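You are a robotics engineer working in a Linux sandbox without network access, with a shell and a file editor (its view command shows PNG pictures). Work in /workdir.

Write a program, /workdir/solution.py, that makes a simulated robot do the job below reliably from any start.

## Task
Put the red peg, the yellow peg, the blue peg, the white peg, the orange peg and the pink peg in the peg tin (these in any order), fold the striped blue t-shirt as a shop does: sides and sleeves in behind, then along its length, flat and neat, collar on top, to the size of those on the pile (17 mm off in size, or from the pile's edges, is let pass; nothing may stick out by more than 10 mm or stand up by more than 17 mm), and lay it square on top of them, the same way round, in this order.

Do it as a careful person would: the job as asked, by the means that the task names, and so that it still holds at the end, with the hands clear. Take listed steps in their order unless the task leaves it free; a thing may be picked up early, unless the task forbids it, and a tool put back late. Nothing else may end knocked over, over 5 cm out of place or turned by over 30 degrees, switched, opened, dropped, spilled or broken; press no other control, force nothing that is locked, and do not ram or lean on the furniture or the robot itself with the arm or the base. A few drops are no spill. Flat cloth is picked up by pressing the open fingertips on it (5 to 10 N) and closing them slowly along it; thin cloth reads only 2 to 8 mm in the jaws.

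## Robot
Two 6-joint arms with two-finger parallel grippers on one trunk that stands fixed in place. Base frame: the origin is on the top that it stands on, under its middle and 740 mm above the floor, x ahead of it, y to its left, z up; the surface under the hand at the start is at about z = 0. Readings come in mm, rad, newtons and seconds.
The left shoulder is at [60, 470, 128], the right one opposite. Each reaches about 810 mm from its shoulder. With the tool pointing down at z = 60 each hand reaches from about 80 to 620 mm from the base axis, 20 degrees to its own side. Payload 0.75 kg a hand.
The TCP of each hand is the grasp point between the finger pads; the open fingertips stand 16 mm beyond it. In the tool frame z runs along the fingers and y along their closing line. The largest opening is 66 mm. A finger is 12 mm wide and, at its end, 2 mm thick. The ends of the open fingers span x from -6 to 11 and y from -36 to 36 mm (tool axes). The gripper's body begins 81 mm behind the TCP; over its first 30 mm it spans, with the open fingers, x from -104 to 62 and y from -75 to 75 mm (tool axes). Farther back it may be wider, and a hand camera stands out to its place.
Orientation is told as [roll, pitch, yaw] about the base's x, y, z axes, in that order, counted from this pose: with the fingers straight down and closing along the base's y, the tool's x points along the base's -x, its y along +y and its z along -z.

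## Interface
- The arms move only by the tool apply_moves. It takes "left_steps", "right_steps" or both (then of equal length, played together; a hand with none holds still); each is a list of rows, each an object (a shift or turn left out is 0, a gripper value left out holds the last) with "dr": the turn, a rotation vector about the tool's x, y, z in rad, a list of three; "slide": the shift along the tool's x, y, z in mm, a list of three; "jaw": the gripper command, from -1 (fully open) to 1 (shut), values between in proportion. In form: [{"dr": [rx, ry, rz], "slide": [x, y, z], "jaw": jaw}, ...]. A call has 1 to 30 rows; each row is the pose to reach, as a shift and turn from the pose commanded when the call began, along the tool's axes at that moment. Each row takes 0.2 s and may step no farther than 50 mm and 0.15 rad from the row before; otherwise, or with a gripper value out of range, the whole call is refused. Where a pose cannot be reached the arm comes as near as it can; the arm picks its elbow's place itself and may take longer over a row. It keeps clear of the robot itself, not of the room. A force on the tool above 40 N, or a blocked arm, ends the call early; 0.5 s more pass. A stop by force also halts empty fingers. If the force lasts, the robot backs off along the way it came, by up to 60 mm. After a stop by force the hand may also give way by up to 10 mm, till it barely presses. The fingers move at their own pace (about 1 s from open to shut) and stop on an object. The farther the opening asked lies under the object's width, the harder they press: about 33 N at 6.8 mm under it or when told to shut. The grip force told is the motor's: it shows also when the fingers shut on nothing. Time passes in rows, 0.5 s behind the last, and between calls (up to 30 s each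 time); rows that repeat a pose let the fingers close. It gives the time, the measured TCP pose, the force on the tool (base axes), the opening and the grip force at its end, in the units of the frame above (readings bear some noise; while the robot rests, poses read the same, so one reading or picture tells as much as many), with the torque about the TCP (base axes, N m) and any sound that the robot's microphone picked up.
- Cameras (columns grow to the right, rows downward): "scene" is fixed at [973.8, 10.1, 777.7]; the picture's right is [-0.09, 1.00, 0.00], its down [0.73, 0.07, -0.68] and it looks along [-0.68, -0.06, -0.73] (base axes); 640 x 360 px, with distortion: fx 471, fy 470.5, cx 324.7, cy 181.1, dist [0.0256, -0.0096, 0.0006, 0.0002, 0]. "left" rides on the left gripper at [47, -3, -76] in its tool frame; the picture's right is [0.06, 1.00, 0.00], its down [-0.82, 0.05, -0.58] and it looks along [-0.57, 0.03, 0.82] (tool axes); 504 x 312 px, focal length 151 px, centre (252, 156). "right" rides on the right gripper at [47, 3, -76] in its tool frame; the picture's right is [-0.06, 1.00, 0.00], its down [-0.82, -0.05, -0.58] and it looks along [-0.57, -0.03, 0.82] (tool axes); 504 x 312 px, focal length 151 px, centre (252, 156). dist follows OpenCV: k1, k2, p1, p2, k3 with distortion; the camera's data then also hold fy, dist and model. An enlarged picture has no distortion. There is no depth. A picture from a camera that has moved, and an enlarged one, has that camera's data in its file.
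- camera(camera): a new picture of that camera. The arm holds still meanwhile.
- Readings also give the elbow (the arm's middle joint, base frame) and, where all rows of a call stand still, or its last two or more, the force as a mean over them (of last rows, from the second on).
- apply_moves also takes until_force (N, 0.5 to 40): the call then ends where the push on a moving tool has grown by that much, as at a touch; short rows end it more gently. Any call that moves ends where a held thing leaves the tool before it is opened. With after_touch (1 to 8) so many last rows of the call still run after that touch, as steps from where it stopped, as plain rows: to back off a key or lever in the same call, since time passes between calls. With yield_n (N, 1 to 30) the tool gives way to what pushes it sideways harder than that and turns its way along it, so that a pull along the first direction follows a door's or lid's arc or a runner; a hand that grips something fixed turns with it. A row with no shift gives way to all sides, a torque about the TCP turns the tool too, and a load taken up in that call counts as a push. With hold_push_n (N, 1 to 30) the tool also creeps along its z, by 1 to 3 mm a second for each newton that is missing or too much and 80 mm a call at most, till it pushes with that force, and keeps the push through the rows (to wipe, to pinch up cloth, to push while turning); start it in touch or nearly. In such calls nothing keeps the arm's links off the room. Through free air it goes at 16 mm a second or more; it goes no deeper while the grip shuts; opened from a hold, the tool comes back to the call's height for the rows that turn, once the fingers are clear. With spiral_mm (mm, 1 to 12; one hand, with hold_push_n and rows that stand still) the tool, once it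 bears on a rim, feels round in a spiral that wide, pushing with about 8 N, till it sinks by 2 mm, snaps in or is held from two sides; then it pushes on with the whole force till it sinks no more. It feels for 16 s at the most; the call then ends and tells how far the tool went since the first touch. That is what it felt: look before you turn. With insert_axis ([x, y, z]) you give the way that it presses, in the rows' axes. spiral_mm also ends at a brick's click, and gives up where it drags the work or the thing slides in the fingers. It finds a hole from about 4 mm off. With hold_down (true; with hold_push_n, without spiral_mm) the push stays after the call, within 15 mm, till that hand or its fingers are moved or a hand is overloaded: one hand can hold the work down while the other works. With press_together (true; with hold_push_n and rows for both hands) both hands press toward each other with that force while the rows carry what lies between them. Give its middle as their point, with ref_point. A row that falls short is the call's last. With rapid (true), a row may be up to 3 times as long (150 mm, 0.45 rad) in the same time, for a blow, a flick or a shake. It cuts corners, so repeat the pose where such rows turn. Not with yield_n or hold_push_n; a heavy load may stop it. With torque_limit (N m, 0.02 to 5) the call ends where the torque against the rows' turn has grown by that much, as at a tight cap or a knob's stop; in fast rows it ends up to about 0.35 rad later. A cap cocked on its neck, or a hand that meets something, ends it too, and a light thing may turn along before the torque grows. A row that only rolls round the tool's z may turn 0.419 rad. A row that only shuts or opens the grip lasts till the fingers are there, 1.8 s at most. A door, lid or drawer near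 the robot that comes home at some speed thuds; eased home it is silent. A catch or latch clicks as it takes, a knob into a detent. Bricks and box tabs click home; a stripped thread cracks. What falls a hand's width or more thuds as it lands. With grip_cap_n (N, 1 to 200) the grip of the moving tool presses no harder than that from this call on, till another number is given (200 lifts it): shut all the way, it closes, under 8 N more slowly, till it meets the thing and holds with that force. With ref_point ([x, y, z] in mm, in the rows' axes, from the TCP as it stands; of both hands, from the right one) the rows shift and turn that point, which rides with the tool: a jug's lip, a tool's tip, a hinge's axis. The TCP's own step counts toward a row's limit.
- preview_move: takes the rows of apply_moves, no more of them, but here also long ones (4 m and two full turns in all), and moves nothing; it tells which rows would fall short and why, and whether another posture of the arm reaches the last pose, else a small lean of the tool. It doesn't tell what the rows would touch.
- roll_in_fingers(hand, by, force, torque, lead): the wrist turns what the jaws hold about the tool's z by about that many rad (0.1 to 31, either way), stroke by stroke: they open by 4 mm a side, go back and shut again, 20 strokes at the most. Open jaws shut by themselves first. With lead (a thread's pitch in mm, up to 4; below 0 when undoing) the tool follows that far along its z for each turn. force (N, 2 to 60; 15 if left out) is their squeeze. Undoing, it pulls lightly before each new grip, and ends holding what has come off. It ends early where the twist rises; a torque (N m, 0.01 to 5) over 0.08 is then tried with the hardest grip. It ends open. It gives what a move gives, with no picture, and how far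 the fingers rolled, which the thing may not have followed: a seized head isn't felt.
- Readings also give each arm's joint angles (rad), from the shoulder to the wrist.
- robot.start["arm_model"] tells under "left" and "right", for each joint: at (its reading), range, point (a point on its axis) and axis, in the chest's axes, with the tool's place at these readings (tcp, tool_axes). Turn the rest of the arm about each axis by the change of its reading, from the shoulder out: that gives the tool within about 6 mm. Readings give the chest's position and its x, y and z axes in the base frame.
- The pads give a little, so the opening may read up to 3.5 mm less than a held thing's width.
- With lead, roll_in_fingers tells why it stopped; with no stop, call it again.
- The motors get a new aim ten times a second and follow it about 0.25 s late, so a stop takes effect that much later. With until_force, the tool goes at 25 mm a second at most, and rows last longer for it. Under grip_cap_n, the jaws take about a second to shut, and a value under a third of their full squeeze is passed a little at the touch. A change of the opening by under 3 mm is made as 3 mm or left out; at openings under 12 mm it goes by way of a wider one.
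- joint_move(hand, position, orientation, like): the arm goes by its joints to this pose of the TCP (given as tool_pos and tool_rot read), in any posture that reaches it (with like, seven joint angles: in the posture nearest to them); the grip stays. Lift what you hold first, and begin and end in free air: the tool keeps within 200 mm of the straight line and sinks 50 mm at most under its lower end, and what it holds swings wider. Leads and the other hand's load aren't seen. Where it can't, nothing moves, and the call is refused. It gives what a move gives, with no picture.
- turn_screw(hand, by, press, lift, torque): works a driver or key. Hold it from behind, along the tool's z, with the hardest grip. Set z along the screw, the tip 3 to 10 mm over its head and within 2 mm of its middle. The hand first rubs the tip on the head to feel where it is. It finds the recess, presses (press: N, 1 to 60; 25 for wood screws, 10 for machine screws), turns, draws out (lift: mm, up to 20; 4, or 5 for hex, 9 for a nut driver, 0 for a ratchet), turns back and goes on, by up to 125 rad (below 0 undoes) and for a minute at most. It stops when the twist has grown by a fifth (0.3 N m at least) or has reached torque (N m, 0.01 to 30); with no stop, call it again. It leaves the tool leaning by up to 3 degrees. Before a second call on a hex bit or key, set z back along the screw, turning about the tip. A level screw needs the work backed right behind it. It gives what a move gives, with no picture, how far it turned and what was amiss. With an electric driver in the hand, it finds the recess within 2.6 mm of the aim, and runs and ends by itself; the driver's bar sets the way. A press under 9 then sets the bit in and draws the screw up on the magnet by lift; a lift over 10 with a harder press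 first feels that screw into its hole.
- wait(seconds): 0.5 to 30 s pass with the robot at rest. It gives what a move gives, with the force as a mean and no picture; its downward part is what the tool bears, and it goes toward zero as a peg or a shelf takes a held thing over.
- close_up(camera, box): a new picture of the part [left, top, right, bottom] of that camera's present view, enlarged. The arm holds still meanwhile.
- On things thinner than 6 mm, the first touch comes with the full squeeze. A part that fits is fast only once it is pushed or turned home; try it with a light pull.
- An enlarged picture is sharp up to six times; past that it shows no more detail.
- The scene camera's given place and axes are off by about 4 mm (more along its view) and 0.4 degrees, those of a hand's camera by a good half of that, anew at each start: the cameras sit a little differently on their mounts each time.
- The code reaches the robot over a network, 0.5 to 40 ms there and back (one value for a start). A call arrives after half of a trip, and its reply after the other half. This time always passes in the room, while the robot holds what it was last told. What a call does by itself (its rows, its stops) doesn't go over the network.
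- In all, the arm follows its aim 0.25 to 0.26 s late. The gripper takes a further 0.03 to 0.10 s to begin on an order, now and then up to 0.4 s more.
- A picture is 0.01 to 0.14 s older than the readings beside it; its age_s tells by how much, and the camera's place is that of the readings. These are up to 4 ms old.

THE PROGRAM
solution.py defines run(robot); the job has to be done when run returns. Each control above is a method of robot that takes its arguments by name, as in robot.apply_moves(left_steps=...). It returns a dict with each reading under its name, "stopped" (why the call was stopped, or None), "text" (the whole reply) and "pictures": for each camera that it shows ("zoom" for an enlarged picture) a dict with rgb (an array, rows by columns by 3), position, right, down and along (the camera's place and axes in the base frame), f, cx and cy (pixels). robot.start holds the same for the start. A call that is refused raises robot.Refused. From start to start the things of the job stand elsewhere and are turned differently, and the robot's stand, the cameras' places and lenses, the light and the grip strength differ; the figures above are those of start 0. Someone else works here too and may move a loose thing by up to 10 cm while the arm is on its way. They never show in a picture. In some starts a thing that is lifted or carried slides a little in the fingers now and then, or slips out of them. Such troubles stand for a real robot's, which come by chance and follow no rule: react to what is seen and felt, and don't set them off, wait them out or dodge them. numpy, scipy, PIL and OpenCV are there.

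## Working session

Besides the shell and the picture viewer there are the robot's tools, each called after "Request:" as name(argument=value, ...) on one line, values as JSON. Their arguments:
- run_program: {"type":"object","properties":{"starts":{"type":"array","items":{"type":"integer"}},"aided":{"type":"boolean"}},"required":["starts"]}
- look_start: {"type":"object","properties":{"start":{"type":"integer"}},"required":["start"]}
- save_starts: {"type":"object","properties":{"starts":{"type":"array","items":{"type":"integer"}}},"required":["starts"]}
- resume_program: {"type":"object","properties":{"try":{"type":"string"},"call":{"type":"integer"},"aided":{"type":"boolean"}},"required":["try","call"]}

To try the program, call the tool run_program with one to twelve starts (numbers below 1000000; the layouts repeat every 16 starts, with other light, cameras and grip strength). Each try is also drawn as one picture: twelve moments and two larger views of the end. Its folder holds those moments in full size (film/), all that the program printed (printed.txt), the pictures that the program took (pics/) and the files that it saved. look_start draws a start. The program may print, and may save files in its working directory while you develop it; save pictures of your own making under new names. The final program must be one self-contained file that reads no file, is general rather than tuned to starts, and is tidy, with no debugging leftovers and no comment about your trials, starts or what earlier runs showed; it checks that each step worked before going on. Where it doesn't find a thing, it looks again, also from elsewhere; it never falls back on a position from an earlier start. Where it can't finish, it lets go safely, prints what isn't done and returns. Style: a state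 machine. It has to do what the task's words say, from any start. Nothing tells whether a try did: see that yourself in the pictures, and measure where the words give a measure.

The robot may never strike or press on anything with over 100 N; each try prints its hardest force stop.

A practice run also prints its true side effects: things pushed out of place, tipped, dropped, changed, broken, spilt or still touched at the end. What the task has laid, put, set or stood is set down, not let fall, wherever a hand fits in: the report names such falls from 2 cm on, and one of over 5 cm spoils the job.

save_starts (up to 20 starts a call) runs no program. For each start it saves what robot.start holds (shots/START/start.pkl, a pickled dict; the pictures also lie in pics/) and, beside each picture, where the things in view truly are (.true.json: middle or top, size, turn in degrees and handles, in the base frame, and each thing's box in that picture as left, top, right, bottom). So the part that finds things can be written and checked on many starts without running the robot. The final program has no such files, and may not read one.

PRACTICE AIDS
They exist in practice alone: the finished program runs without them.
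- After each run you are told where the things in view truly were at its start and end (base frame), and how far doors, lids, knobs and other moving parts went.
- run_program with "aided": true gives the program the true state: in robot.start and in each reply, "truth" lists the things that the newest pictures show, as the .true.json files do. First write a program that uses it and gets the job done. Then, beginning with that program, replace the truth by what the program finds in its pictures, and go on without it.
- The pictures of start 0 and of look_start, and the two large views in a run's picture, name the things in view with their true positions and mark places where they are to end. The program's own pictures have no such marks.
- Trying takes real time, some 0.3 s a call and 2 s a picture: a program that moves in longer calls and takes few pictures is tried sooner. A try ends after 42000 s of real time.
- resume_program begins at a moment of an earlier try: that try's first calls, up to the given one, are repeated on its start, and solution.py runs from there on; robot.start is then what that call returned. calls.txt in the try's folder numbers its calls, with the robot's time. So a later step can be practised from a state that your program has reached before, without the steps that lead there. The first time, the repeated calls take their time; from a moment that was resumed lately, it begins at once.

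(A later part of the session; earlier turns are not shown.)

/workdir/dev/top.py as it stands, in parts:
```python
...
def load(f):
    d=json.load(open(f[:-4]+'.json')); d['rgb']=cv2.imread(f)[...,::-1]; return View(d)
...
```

```bash
cd /workdir; N=$(grep -n "^def course" solution.py | cut -d: -f1); sed -n "$N,$((N+32))p" solution.py; ls runs; du -sh runs; df -h /workdir | tail -1; cat dev/ov.py dev/shots.py dev/mont.py dev/top.py
```

```text
def course(a,b,way,n):
    L=np.linalg.norm(b.origin-a.origin); t=np.linspace(0,1,n+1)[:,None]
    C=[a.origin,a.origin+L/3*heading(a.yaw+way),b.origin-L/3*heading(b.yaw+way),b.origin]
    P=(1-t)**3*C[0]+3*t*(1-t)**2*C[1]+3*t*t*(1-t)*C[2]+t**3*C[3]; D=(1-t)**2*(C[1]-C[0])+2*t*(1-t)*(C[2]-C[1])+t*t*(C[3]-C[2])
    return [Frame(p,bearing(d)) for p,d in zip(P,D)]
def push(rig,a,b,way,lean,c=100):
    L='left'; z=10.5 if lean else 7; d=np.linalg.norm(b.origin-a.origin); F=course(a,b,way,int(d/15)+1); half=94.5 if way%180 else 114.5
    off=np.clip(-c*c*np.radians(wrap(b.yaw-a.yaw))/d,-50,50); log('off',round(off),round(d))
    P=lambda f,back,z:Pose(f.point(-half-(4 if lean else 6)-back,off,z),attitude(f.yaw,lean))
    travel(rig,L,P(F[0],35,110)); rig.go({L:[Step(P(F[0],35,z+3),66),P(F[0],15,z)]},pace=25)
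    rig.play({L:[Step(P(f,0,z)) for f in F]}); state(rig,'pushed',[L]); log(rig.reply['left_joint angles'])
    rig.go({L:[P(F[-1],25,z+5),P(F[-1],40,110)]},pace=30)
@guarded
def run(robot):
    rig,shirt=setup(robot); A=rig.arms; n=number()
    T={t['name']:t for t in robot.start['truth']}; oc=np.array(T['striped blue t-shirt']['own_corners'],float)
    off=at(shirt.origin-(oc[0]+oc[1])/2,0); log('offset',off); pickle.dump((shirt,off,rig.arms),open('shirt.pkl','wb'))
    park(rig); v=View(rig.cam)
    q=v.project(np.array([[x,y,0] for x in(110,690) for y in(-450,20)],float)); box=np.r_[np.maximum(q.min(0),0),np.minimum(q.max(0),(640,360))]
    r=robot.close_up(camera='scene',box=[int(b) for b in box]); pickle.dump((View(r['pictures']['zoom']),r['truth']),open('zoom.shot','wb'))
    for i,t in enumerate(t for t in r['truth'] if t['name']=='peg'):
        c=t['centre']+off; yaw=wrap(t['yaw']-50,180)+50
        for lean in range(0,50,2):
            R=attitude(yaw,lean)
            if A['right'].stretch(Pose(c,R))<MOST_STRETCH: break
        shot(rig,'right',Pose(c-75*R[:,2],R),f'hover{i}')
        if i in(1,3):
            z=robot.close_up(camera='right',box=[172,20,332,130]); pickle.dump((A['right'].camera(rig.read('right'),View(z['pictures']['zoom'])),z['truth']),open(f'hz{i}.shot','wb'))
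    t=T['peg tin']; shot(rig,'right',viewpoint(A['right'],t['centre']+off,290,wrap(t['yaw']-90,180)),'tin')
    shot(rig,'right',Pose(at(t['centre']+off,130),attitude(wrap(t['yaw']-90,180))),'tin1')
    travel(rig,'right',PARKED['right']); S={}
    S.update(shot(rig,'left',viewpoint(A['left'],np.array((400,570,40.)),400,-90),'find0')[1])
    def frame(t): return Frame(t['centre']+off,wrap(t['yaw']-90,180))
002_start1
003_start12
004_start12
005_start12
006_start12
006_start15
006_start28
006_start7
007_start12
007_start28
007_start7
008_start12
008_start28
008_start44
008_start60
008_start76
009_start12
009_start28
009_start44
009_start60
010_start12
010_start28
010_start44
010_start60
010_start76
011_start12
011_start28
011_start44
011_start60
011_start76
011_start92
012_start0
012_start1
012_start2
012_start3
012_start4
012_start5
012_start6
012_start7
013_start10
013_start11
013_start12
013_start13
013_start14
013_start15
013_start8
013_start9
708M	runs
/dev/vda        252G  2.2G   79G   3% /
"""ov.py name z half k run... : top-down pictures from saved hand views"""
import sys,pickle,cv2,numpy as np
from core import *
def ortho(v,frame,hu,hv,z,k):
    sh=Sheet(frame,(-hu,hu),(-hv,hv),1/k,z); im=v.sample(v.rgb,sh.points)[0][...,::-1].copy(); return im,sh
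def box(im,sh,f,a=114.5,b=94.5,c=(0,255,0)):
    P=[f.point(u,v) for u,v in((-a,-b),(-a,b),(a,b),(a,-b))]; q=((sh.frame.local(P)-sh.corner)/sh.step)[:,::-1]
    cv2.polylines(im,[np.round(q*16).astype(np.int32)],True,c,1,cv2.LINE_AA,4)
"""shots.py name[,name] width run... : montage of saved shots"""
import sys,pickle,glob,cv2,numpy as np
from core import *
names=sys.argv[1].split(','); W=int(sys.argv[2]); rows=[]
for pat in sys.argv[3:]:
    for r in sorted(glob.glob('/workdir/runs/'+pat)):
        ims=[]
        for n in names:
            v=pickle.load(open(f'{r}/{n}.shot','rb'))[0]; im=cv2.resize(v.rgb[...,::-1],(W,int(W*312/504)),interpolation=cv2.INTER_AREA)
            cv2.putText(im,r.split('_')[-1][5:]+' '+n,(3,im.shape[0]-5),0,.5,(0,255,255)); ims.append(im)
        rows.append(np.hstack(ims))
cv2.imwrite('/workdir/dev/m.png',np.vstack(rows))
import sys,glob,cv2,numpy as np,os
# mont.py run [pattern] [cols] [width] [first] [last]
run=sys.argv[1]
if run=='last': run=sorted(glob.glob('/workdir/runs/*'))[-1]
elif not os.path.isdir(run): run=sorted(glob.glob('/workdir/runs/%s*'%run))[0]
pat=sys.argv[2] if len(sys.argv)>2 else 'pics/*.png'
cols=int(sys.argv[3]) if len(sys.argv)>3 else 3
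W=int(sys.argv[4]) if len(sys.argv)>4 else 480
fs=[f for f in sorted(glob.glob(run+'/'+pat)) if not os.path.basename(f).startswith('000_')]
if len(sys.argv)>5: fs=fs[int(sys.argv[5]):int(sys.argv[6]) if len(sys.argv)>6 else None]
ims=[]
H=None
for f in fs:
    im=cv2.imread(f)
    if H is None: H=int(W*im.shape[0]/im.shape[1])
    im=cv2.resize(im,(W,H),interpolation=cv2.INTER_AREA)
    cv2.putText(im,os.path.basename(f)[:-4],(3,14),0,0.5,(0,255,255),1,cv2.LINE_AA); ims.append(im)
while len(ims)%cols: ims.append(np.zeros_like(ims[0]))
cv2.imwrite('/workdir/dev/m.png',np.vstack([np.hstack(ims[i:i+cols]) for i in range(0,len(ims),cols)]))
print(run,len(fs))
"""top.py out cx cy half z pic... : top-down views with a 20 mm grid ticks"""
import sys,json,cv2,numpy as np,glob
from core import *
def load(f):
    d=json.load(open(f[:-4]+'.json')); d['rgb']=cv2.imread(f)[...,::-1]; return View(d)
def top(f,cx,cy,hx,hy,z,k=1.0):
    v=load(f); sh=Sheet(Frame((cx,cy),0),(-hx,hx),(-hy,hy),1/k,z); im=v.sample(v.rgb,sh.points)[0][...,::-1].copy()
    for y in range(int(np.ceil((cy-hy)/50)*50),int(cy+hy),50):
        c=int((y-cy+hy)*k); cv2.line(im,(c,0),(c,8),(0,0,255)); cv2.putText(im,str(y),(c-10,20),0,.35,(0,0,0))
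        for x in range(int(np.ceil((cx-hx)/50)*50),int(cx+hx),50): cv2.circle(im,(c,int((x-cx+hx)*k)),1,(0,0,255),-1)
    for x in range(int(np.ceil((cx-hx)/50)*50),int(cx+hx),50): cv2.putText(im,str(x),(0,int((x-cx+hx)*k)+4),0,.35,(0,0,0))
    cv2.putText(im,f.split('/')[-3][4:]+' '+f.split('/')[-1][:3],(3,im.shape[0]-5),0,.45,(0,0,0)); return im
if __name__=='__main__':
    cx,cy,hx,hy,z,k=map(float,sys.argv[1:7]); fs=[]
    for a in sys.argv[7:]:
        r,i=a.split(':') if ':' in a else (a,'-1'); fs.append(sorted(glob.glob(f'/workdir/runs/{r}/pics/*zoom.png'))[int(i)])
    cv2.imwrite('/workdir/dev/m.png',np.hstack([top(f,cx,cy,hx,hy,z,k) for f in fs]))
```

View /workdir/start0/pics/000_scene.png

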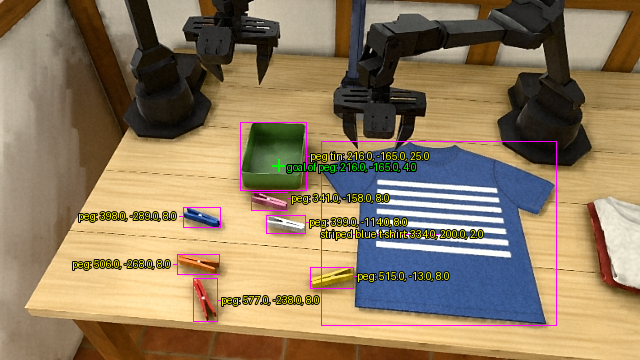

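```bash
cd /workdir; grep -n -A4 "^def zlay" runs/011_start12/solution.py; grep -n "^W=" runs/011_start12/solution.py; ls runs/011_start12 runs/011_start12/film runs/011_start12/pics | head -90; cat runs/011_start12/log.txt | cut -c1-260
```

```text
4:def zlay(rig,shirt,kind,sweep,op=40,zr=184,vg=-84):
5-    A=rig.arms; U={'right':-403,'left':-22}
6-    P={s:pinch_pose(A[s],shirt.point(u,vg,3),shirt.yaw) for s,u in U.items()}
7-    travel(rig,'left',Pose(np.array([450.,200,200]),attitude(0)))
8-    pinch(rig,dict(right=P['right'],left=P['left']),op,rows=5)
3:W=Frame((555,58),0)
runs/011_start12:
b.pkl
back.views
c.pkl
calls.txt
d.pkl
film
film.png
home.views
log.txt
near.views
packet.views
pics
printed.txt
solution.py
strip.views

runs/011_start12/film:
00_0s.png
01_6s.png
02_19s.png
03_25s.png
04_35s.png
05_41s.png
06_50s.png
07_58s.png
08_68s.png
09_68s.png
10_81s.png
11_81s.png

runs/011_start12/pics:
000_left.json
000_left.png
000_right.json
000_right.png
000_scene.json
000_scene.png
019_left.json
019_left.png
021_right.json
021_right.png
022_zoom.json
022_zoom.png
024_left.json
024_left.png
033_left.json
033_left.png
034_scene.json
034_scene.png
043_zoom.json
043_zoom.png
045_zoom.json
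045_zoom.png
052_left.json
052_left.png
053_right.json
053_right.png
054_zoom.json
054_zoom.png
055_scene.json
055_scene.png
063_left.json
063_left.png
064_right.json
064_right.png
065_zoom.json
065_zoom.png
066_scene.json
066_scene.png
   [-0.  -0.3  0.7  3.6  1.8 -1.4] [ 0.5 -0.5 -2. ] [ 1.4 -0.5  1.9]
   [-0.5 -0.1 -0.2  4.4 -1.6 -1.6] [-0.8 -0.7 -3.1] [0.5 0.7 2.5]
  pinch pose right [163.2  21.8   3. ] [0.6 0. ]
  pinch pose left [544.2  25.8   3. ] [-2.4 30. ]
over t=6.0 rt=22 r p=[162.2  21.   11.8] e=[-1.  -0.8 -3.2] er=[-0.5 -0.2 -0. ] F=[1.3 1.1 3.7] w=40.0
over t=6.0 rt=22 l p=[544.3  22.8  16.9] e=[ 0.1 -3.   1.9] er=[-0.3 -0.5 -0.2] F=[-6.6  7.7  1.5] w=40.0
press t=7.6 rt=76 r p=[161.8  22.    2.3] e=[-1.4  0.2 -0.7] er=[-0.2 -0.1 -0.1] F=[-1.3 -4.2 17.5] w=39.8
press t=7.6 rt=76 l p=[542.5  24.    6.9] e=[-1.7 -1.8  3.9] er=[-0.3 -1.  -1.1] F=[  9.4 -12.2  17.7] w=40.0
shut t=9.4 rt=162 r p=[162.1  22.3   2.3] e=[-1.1  0.4 -0.7] er=[-0.1 -0.  -0.1] F=[-0.8 -0.8 11.9] w=4.0
shut t=9.4 rt=162 l p=[542.7  26.7   7.5] e=[-1.5  0.9  4.5] er=[ 0.2 -0.9 -0.5] F=[-4.8  5.1 12.3] w=4.0
turn t=19.1 rt=435 l p=[533.4 176.6 182.3] e=[-1.6  2.6 -1.7] er=[ 0.3  0.3 -0.2] F=[10.5 -9.9  1.9] w=3.8
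turn t=19.1 rt=435 r p=[155.9 174.4 191. ] e=[5.9 0.4 7. ] er=[ 1.1 -0.5 -0.4] F=[1.7 2.3 3.8] w=3.8
laid t=22.3 rt=509 l p=[533.5 -13.4  16. ] e=[-1.5  1.6  4. ] er=[ 0.  -0.4 -0.2] F=[-11.4  16.6   2.3] w=3.8
laid t=22.3 rt=509 r p=[153.7 -14.9   8.7] e=[ 3.7  0.1 -3.3] er=[-0.3 -0.2 -0.4] F=[ 2.5 11.7 -3. ] w=3.8
  T  top 25.0 open 0.51 own [[554, 15, 2], [552, 71, 2], [209, -20, 1], [211, 114, 8]] neck [124.0, 46.0, 2.0] 
strip [556.5  67.2   0. ] 2.0 422.0 180.0 [-90. -89. -88. -88. -89. -90. -90. -91. -89. -95.] [90. 90. 88. 88. 89. 90. 90. 90. 91. 89.]
keep b t 29.6
on t=37.8 rt=623 l p=[351.3 549.5  31.5] e=[-2.7 -0.5 -4.5] er=[-0.3  0.7 -0.4] F=[ 2.7  1.9 10.5] w=65.8
slid t=41.4 rt=643 l p=[287.5 278.6  33.6] e=[ 2.5  7.3 -2.4] er=[0.9 0.1 1.2] F=[-2.7  9.5  9.2] w=65.0
  P near folded cream t-shirt [285.0, 271.0, 31.0] 89.0
  P near folded red t-shirt [275.0, 269.0, 10.0] 86.0
  T near top 25.0 open 0.51 own [[554, 15, 2], [552, 71, 2], [209, -20, 1], [211, 114, 8]] neck [124.0, 46.0, 2.0] 
keep c t 45.1
over t=48.8 rt=693 r p=[355.2  -8.3  18. ] e=[-0.8 -0.4  0. ] er=[ 0.1  0.3 -0.2] F=[1.  2.1 4. ] w=49.8
over t=48.8 rt=693 l p=[350.4 129.2  17. ] e=[-0.9  1.2 -1. ] er=[-0.1  0.1 -0.3] F=[ 0.  -1.2  4.9] w=49.8
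press t=50.4 rt=736 r p=[356.2  -6.6   9.2] e=[0.2 1.4 3.2] er=[ 0.7  0.3 -0.5] F=[-0.3  0.1 18. ] w=49.8
press t=50.4 rt=736 l p=[351.9 128.4   6.2] e=[0.7 0.4 0.2] er=[-0.4  0.1  0.4] F=[-1.9  1.3 15. ] w=49.8
shut t=52.2 rt=806 r p=[355.7  -6.3   9.3] e=[-0.3  1.6  3.3] er=[ 0.6  0.3 -0.3] F=[-1.  -0.2 12.9] w=5.2
shut t=52.2 rt=806 l p=[352.3 128.8   6.2] e=[1.1 0.8 0.2] er=[-0.2  0.2  0.8] F=[-3.   3.6 14.2] w=7.0
top t=57.5 rt=1021 l p=[128.3 340.3 277.8] e=[-1.7 -1.   0.8] er=[-0.4 -0.  -0.2] F=[-0.4 -4.3  4. ] w=6.0
top t=57.5 rt=1021 r p=[128.6 200.5 277.2] e=[-1.4 -0.7  0.2] er=[-0.  -0.   0.4] F=[ -0.8 -19.8  -7.2] w=5.0
  T  top 298.0 open 0.1 own [[154, 215, 84], [144, 301, 97], [147, 234, 113], [125, 298, 115]] neck [116.0, 268.0, 64.0] 
laid t=61.9 rt=1227 l p=[379.5 339.2  64.2] e=[-0.5 -2.1 -1.8] er=[-0.1  0.3 -0.3] F=[-7.7 -0.4  0.2] w=6.0
laid t=61.9 rt=1227 r p=[378.8 204.3  70.8] e=[-1.2  3.1  4.8] er=[ 0.5 -0.3  0.4] F=[ -8.2 -10.    2.2] w=5.0
  T  top 85.0 open 0.29 own [[227, 205, 49], [222, 299, 47], [228, 230, 46], [228, 287, 54]] neck [180.0, 258.0, 43.0] 
  T  top 74.0 open 0.31 own [[227, 205, 49], [222, 299, 47], [228, 230, 46], [228, 287, 54]] neck [180.0, 258.0, 43.0] 
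  P packet folded cream t-shirt [285.0, 271.0, 31.0] 89.0
  P packet folded red t-shirt [275.0, 269.0, 10.0] 86.0
  T packet top 74.0 open 0.31 own [[227, 205, 49], [222, 299, 47], [228, 230, 46], [228, 287, 54]] neck [180.0, 258.0, 43.0] 
keep d t 68.3
on t=73.4 rt=1436 l p=[283.9 269.9  45.9] e=[-1.1 -1.4 -2.1] er=[-0.   0.2 -0.6] F=[-0.5 -1.4 16.2] w=66.0
slid t=77.0 rt=1542 l p=[350.2 548.9  40.7] e=[-3.8 -1.1 -7.3] er=[-0.6  1.8 -0.2] F=[-7.2 -3.  -1.2] w=65.8
  T  top 75.0 open 0.23 own [[259, 318, 48], [252, 397, 30], [266, 349, 47], [262, 407, 38]] neck [218.0, 374.0, 34.0] 
  P back folded cream t-shirt [285.0, 271.0, 31.0] 89.0
  P back folded red t-shirt [275.0, 269.0, 10.0] 86.0
  T back top 75.0 open 0.23 own [[259, 318, 48], [252, 397, 30], [266, 349, 47], [262, 407, 38]] neck [218.0, 374.0, 34.0] 
```

View /workdir/runs/011_start12/film.png

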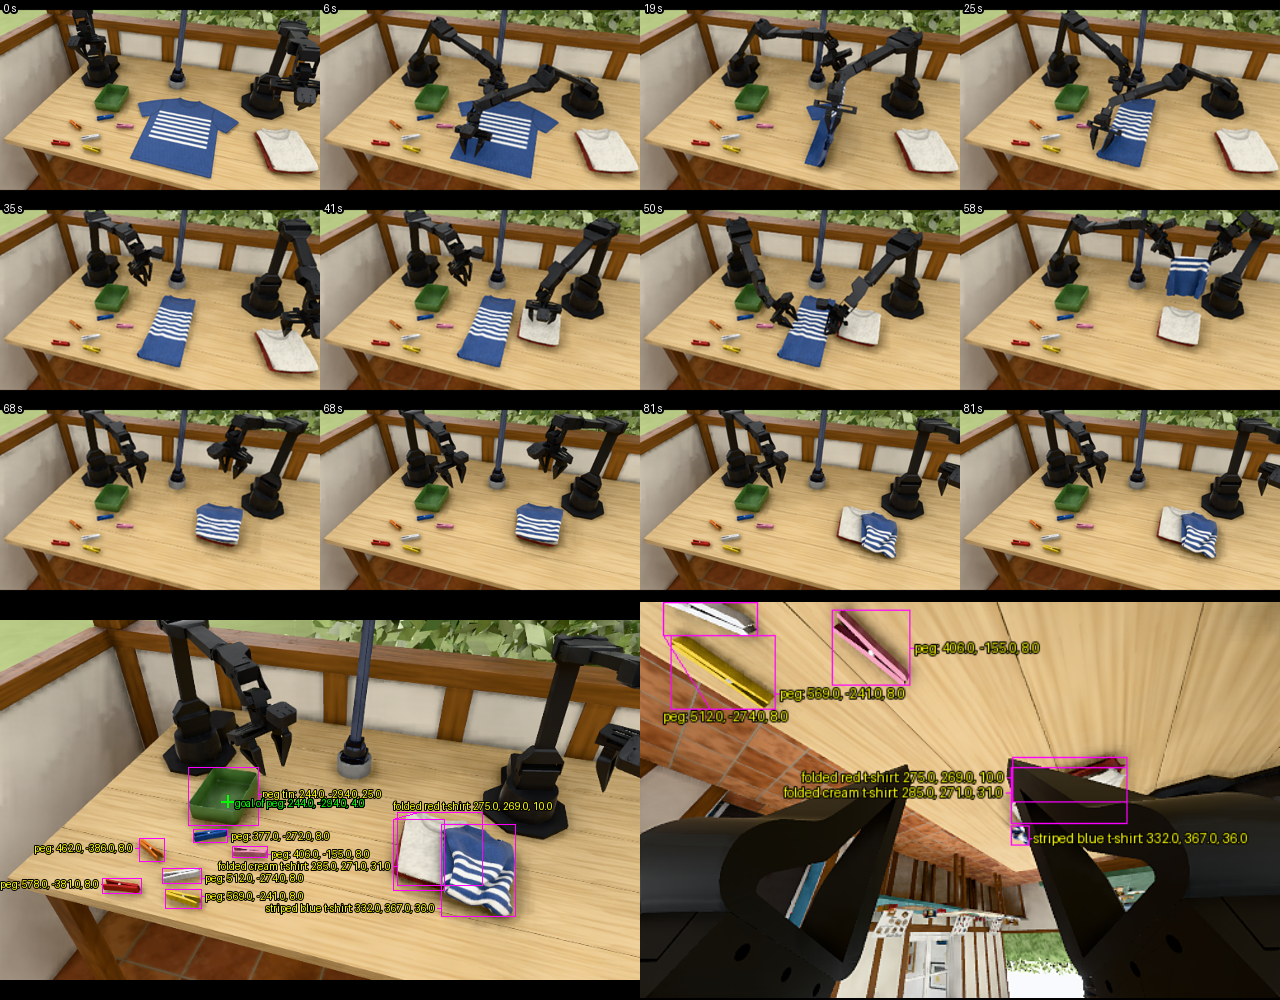

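```bash
cd /workdir/dev; python3 mont.py 011_start12 'pics/0[1-5]*.png' 3 560; cat ../runs/011_start12/printed.txt | cut -c1-1500 | head -30; python3 -c "
import json,glob
t=json.load(open(glob.glob('/workdir/shots/12/pics/*scene.true.json')[0]))
print(json.dumps(t)[:3000])"
```

```text
/workdir/runs/011_start12 12
{"time_s": 0.0, "things": [{"name": "peg", "centre": [578.0, -381.0, 8.0], "size": [80.0, 18.0, 17.0], "yaw": 97.0, "tilt": 0, "foot_top_z": [0.0, 17.0], "box": [102, 258, 141, 273]}, {"name": "tin", "top": [244.0, -294.0, 4.0], "size": [124.0, 164.0], "yaw": 93.0}, {"name": "peg", "centre": [569.0, -241.0, 8.0], "size": [80.0, 18.0, 17.0], "yaw": -92.0, "tilt": 0, "foot_top_z": [0.0, 17.0], "box": [165, 269, 201, 288]}, {"name": "peg", "centre": [377.0, -272.0, 8.0], "size": [80.0, 18.0, 17.0], "yaw": 120.0, "tilt": 0, "foot_top_z": [0.0, 17.0], "box": [193, 209, 227, 222]}, {"name": "peg", "centre": [512.0, -274.0, 8.0], "size": [80.0, 18.0, 17.0], "yaw": 120.0, "tilt": 0, "foot_top_z": [0.0, 17.0], "box": [162, 248, 201, 263]}, {"name": "peg", "centre": [462.0, -386.0, 8.0], "size": [80.0, 18.0, 17.0], "yaw": -113.0, "tilt": 0, "foot_top_z": [0.0, 17.0], "box": [139, 218, 164, 241]}, {"name": "peg", "centre": [406.0, -155.0, 8.0], "size": [80.0, 18.0, 17.0], "yaw": 101.0, "tilt": 0, "foot_top_z": [0.0, 17.0], "box": [232, 226, 267, 237]}, {"name": "striped blue t-shirt", "centre": [334.0, 100.0, 2.0], "corners": [[565.0, -67.0, 2.0], [566.0, 266.0, 2.0], [219.0, 352.0, 3.0], [219.0, -152.0, 3.0]], "top_z": 8.0, "own_corners": [[565.0, -67.0, 2.0], [566.0, 266.0, 2.0], [219.0, 352.0, 3.0], [219.0, -152.0, 3.0]], "lies_open": 1.0, "neck": [131.0, 100.0, 2.0], "box": [260, 175, 479, 337]}, {"name": "folded cream t-shirt", "centre": [354.0, 540.0, 31.0], "size":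 [189.0, 229.0, 21.0], "yaw": 106.0, "tilt": 0, "foot_top_z": [21.0, 42.0], "box": [513, 236, 638, 324]}, {"name": "peg tin", "centre": [244.0, -294.0, 25.0], "size": [130.0, 170.0, 50.0], "yaw": 93.0, "tilt": 0, "foot_top_z": [0.0, 50.0], "box": [188, 147, 258, 205]}, {"name": "folded red t-shirt", "centre": [345.0, 529.0, 10.0], "size": [189.0, 229.0, 21.0], "yaw": 104.0, "tilt": 0, "foot_top_z": [-2.0, 22.0], "box": [508, 244, 626, 328]}]}
```

View /workdir/dev/m.png

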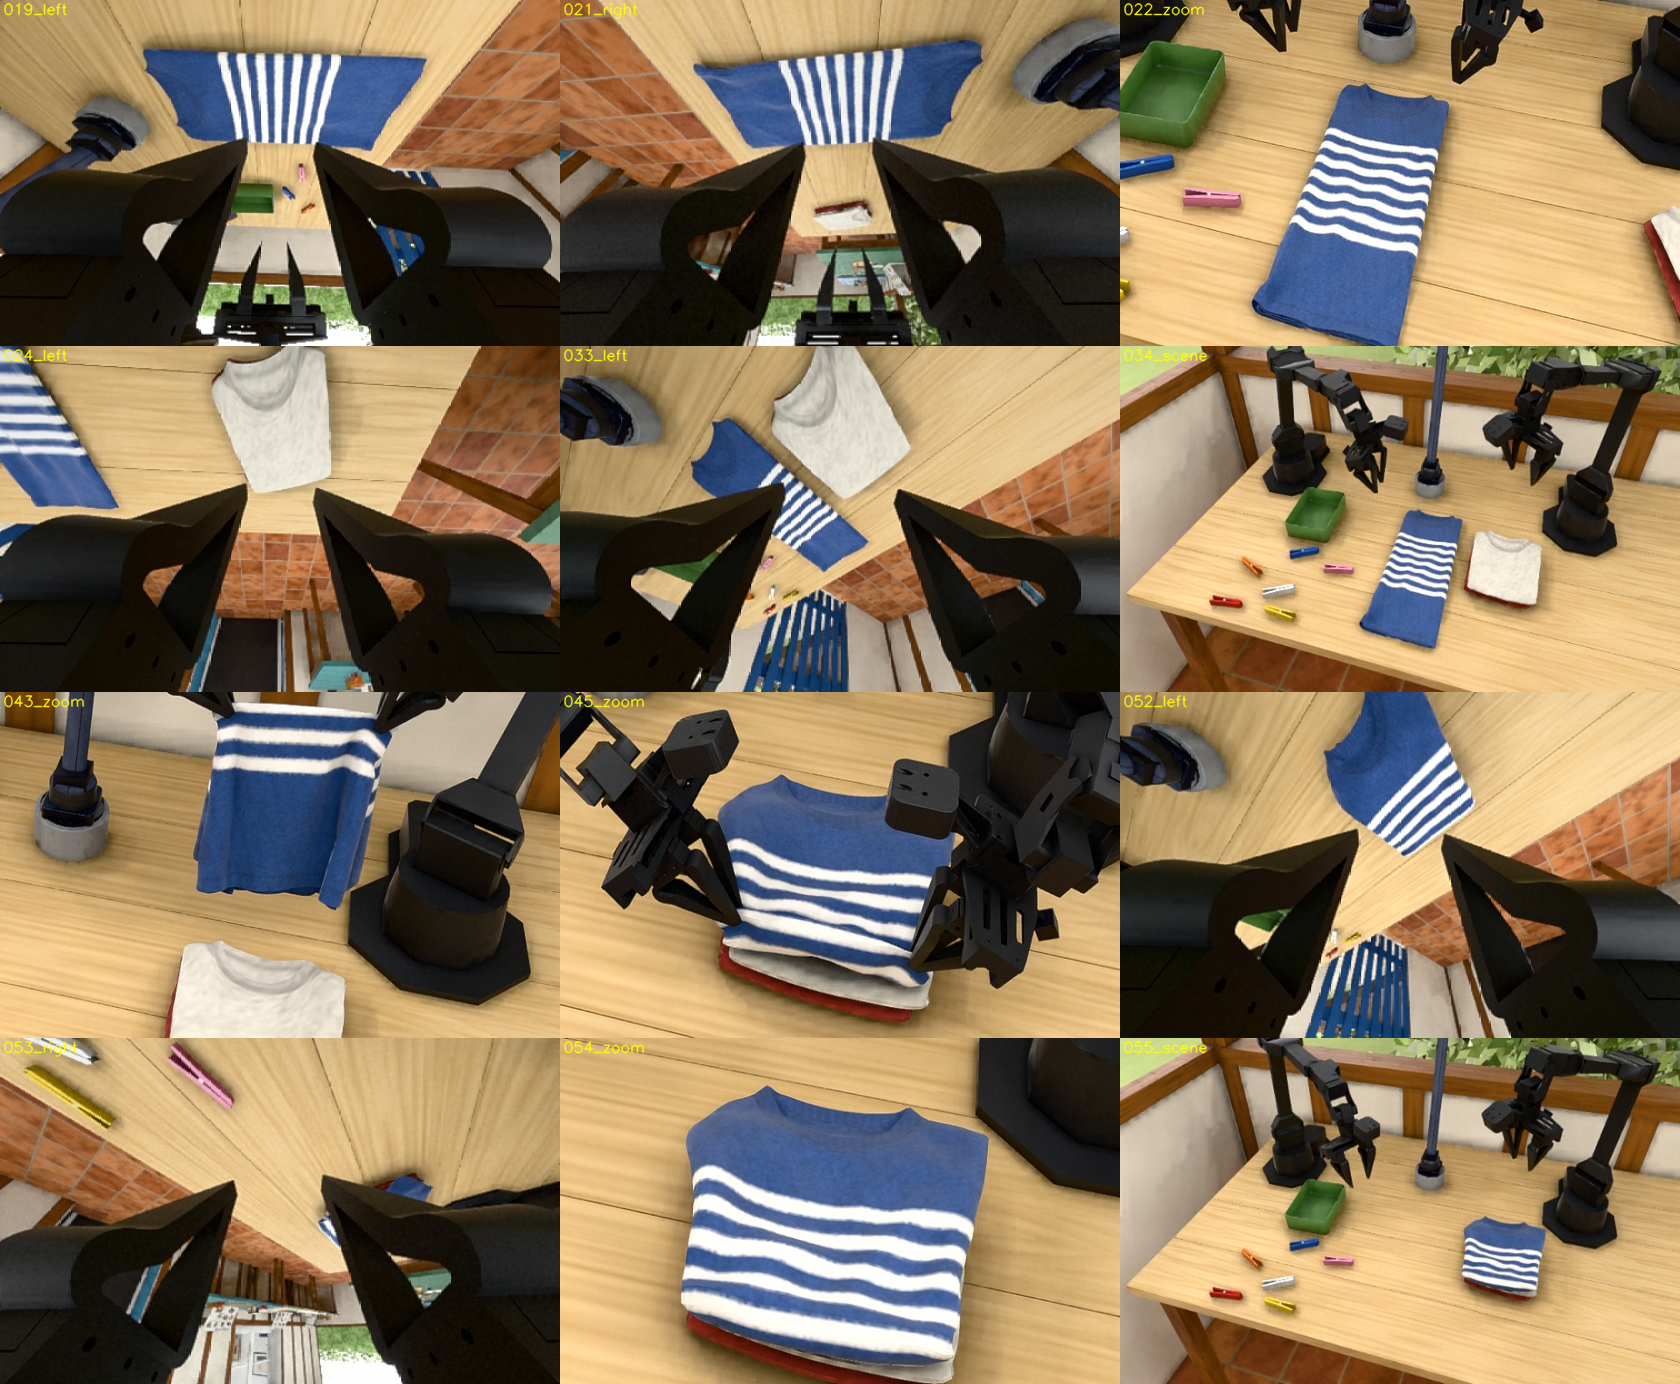

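```bash
cd /workdir/runs; for r in 012_start0 012_start1 012_start2 012_start3 013_start9 013_start14; do echo $r; grep -E "^(home|away|back|in|out) |pushed|refused" $r/log.txt | cut -c1-170; done; tail -5 012_start0/printed.txt | cut -c1-600
```

```text
012_start0
jump refused left it found no way there; nothing moved
jump refused left it found no way there; nothing moved
home cream [391.0, 589.0, 31.0] 83.0 red ([381.0, 593.0, 10.0], 80.0) err [0. 0.] 0.0
pushed t=57.4 rt=223 l p=[444.2 622.4  11.2] e=[ 0.3 -2.1  0.7] er=[ 0.6  0.3 -0.6] F=[-9.5 -2.1  4. ] w=65.9
away cream [444.0, 717.0, 31.0] 97.0 red ([432.0, 710.0, 10.0], 94.0) err [-14.7  -5.3] -1.0
pushed t=68.4 rt=274 l p=[458.5 684.4  12.1] e=[-2.7  3.2  1.6] er=[-0.5 -0.2  0.5] F=[14.3 13.6 -0.1] w=65.9
back cream [421.0, 596.0, 31.0] 86.0 red ([413.0, 598.0, 10.0], 84.0) err [28.9 10.6] 3.0
012_start1
jump refused left it found no way there; nothing moved
jump refused left it found no way there; nothing moved
home cream [316.0, 586.0, 31.0] 120.0 red ([310.0, 581.0, 10.0], 117.0) err [0. 0.] 0.0
pushed t=56.8 rt=198 l p=[344.4 644.1   9.1] e=[-3.  -0.1 -1.4] er=[ 0.1  0.7 -0. ] F=[ 9.   0.3 -3.7] w=65.9
away cream [238.0, 688.0, 31.0] 136.0 red ([235.0, 682.0, 10.0], 133.0) err [-14.1   1. ] 1.0
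pushed t=67.4 rt=235 l p=[311.1 687.1   9.6] e=[-2.4 -1.1 -0.9] er=[-0.4  0.1  0.5] F=[ 1.8 10.3 -4.1] w=65.9
back cream [310.0, 596.0, 31.0] 124.0 red ([305.0, 590.0, 10.0], 122.0) err [-0.2 11.7] 4.0
012_start2
jump refused left it found no way there; nothing moved
home cream [396.0, 592.0, 31.0] 109.0 red ([388.0, 582.0, 10.0], 106.0) err [0. 0.] 0.0
pushed t=55.0 rt=225 l p=[360.7 629.    9.5] e=[-0.5 -1.6 -1. ] er=[ 0.1  0.1 -0.2] F=[ 7.4 -2.1 -5.6] w=65.9
away cream [371.0, 725.0, 31.0] 94.0 red ([359.0, 720.0, 10.0], 90.0) err [0.6 0.6] 0.0
pushed t=65.7 rt=267 l p=[350.5 686.7   9.7] e=[-0.6  1.6 -0.8] er=[-0.7 -0.1  0.2] F=[ 4.9  8.9 -2. ] w=65.9
back cream [393.0, 605.0, 31.0] 113.0 red ([385.0, 597.0, 10.0], 110.0) err [ 1.4 13.3] 4.0
012_start3
jump refused left it found no way there; nothing moved
jump refused left it found no way there; nothing moved
home cream [387.0, 627.0, 31.0] 121.0 red ([382.0, 622.0, 10.0], 118.0) err [0. 0.] 0.0
pushed t=55.0 rt=207 l p=[332.7 654.3  11. ] e=[-1.5 -1.1  0.5] er=[0.2 0.4 0. ] F=[ 6.3 -2.2 -3.1] w=65.9
away cream [339.0, 754.0, 31.0] 106.0 red ([329.0, 744.0, 10.0], 103.0) err [-23.1  -2.2] 0.0
pushed t=65.4 rt=245 l p=[309.5 697.4  11.1] e=[-1.9  0.1  0.6] er=[-0.4 -0.3  0.1] F=[ 1.8  8.8 -3.6] w=65.9
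back cream [383.0, 634.0, 31.0] 126.0 red ([377.0, 630.0, 10.0], 123.0) err [0.2 8.1] 5.0
013_start9
home cream [419.0, 562.0, 31.0] 123.0 red ([414.0, 557.0, 10.0], 120.0) err [0. 0.] 0.0
pushed t=62.2 rt=196 l p=[340.2 627.3  11.7] e=[0.1 0.2 1.2] er=[ 0.2  0.2 -0.2] F=[ 6.7 -2.3 -4.5] w=66.0
away cream [369.0, 727.0, 31.0] 93.0 red ([358.0, 723.0, 10.0], 90.0) err [ 4.3 -2.6] 0.0
pushed t=73.7 rt=237 l p=[336.5 630.6   9.1] e=[-2.3  3.2  2.1] er=[ 0.4 -0.1  0.1] F=[ 5.7  6.4 -1. ] w=66.0
back cream [432.0, 568.0, 31.0] 130.0 red ([417.0, 573.0, 10.0], 125.0) err [14.2 -2. ] 7.0
pushed t=81.7 rt=267 l p=[496.3 623.1   5.5] e=[-1.2  2.5 -1.5] er=[0.1 0.2 0.2] F=[12.   5.2 -1.6] w=66.0
in cream [403.0, 543.0, 31.0] 130.0 red ([400.0, 556.0, 10.0], 126.0) err [-3.3 -0.5] 0.0
pushed t=90.6 rt=290 l p=[339.2 485.6   9.3] e=[ 0.1 -1.3 -1.2] er=[-0.1 -0.  -0.4] F=[-7.7 -1.6  0.2] w=66.0
out cream [430.0, 566.0, 31.0] 131.0 red ([421.0, 575.0, 10.0], 129.0) err [0.5 0.3] 1.0
013_start14
home cream [449.0, 590.0, 31.0] 92.0 red ([439.0, 585.0, 10.0], 90.0) err [0. 0.] 0.0
pushed t=63.0 rt=212 l p=[424.  663.6   9.8] e=[-0.7 -1.1 -0.7] er=[ 0.3  0.5 -0.4] F=[ 8.5 -0.3 -5.1] w=66.0
away cream [425.0, 759.0, 31.0] 91.0 red ([414.0, 757.0, 10.0], 88.0) err [ 1.9 -0.3] -1.0
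pushed t=74.2 rt=246 l p=[440.5 696.3   4.5] e=[-2.1  2.  -2.5] er=[0.  0.3 0.2] F=[10.6  6.  -3.5] w=66.0
back cream [458.0, 586.0, 31.0] 96.0 red ([444.0, 594.0, 10.0], 93.0) err [ 8.9 -4.3] 4.0
pushed t=84.3 rt=275 l p=[541.5 596.5   3.9] e=[ 0.3 -2.4 -3.1] er=[-0.1  0.2 -0.4] F=[15.   2.9 -2.5] w=66.0
in cream [422.0, 586.0, 31.0] 94.0 red ([422.0, 590.0, 10.0], 94.0) err [-0.8  3.8] -2.0
pushed t=95.2 rt=303 l p=[336.1 585.1  10. ] e=[-0.7  1.  -0.5] er=[-0.   0.3  0.4] F=[-7.7 -1.4  0.1] w=66.0
out cream [459.0, 587.0, 31.0] 93.0 red ([452.0, 592.0, 10.0], 93.0) err [ 2.  -1.6] -1.0
```

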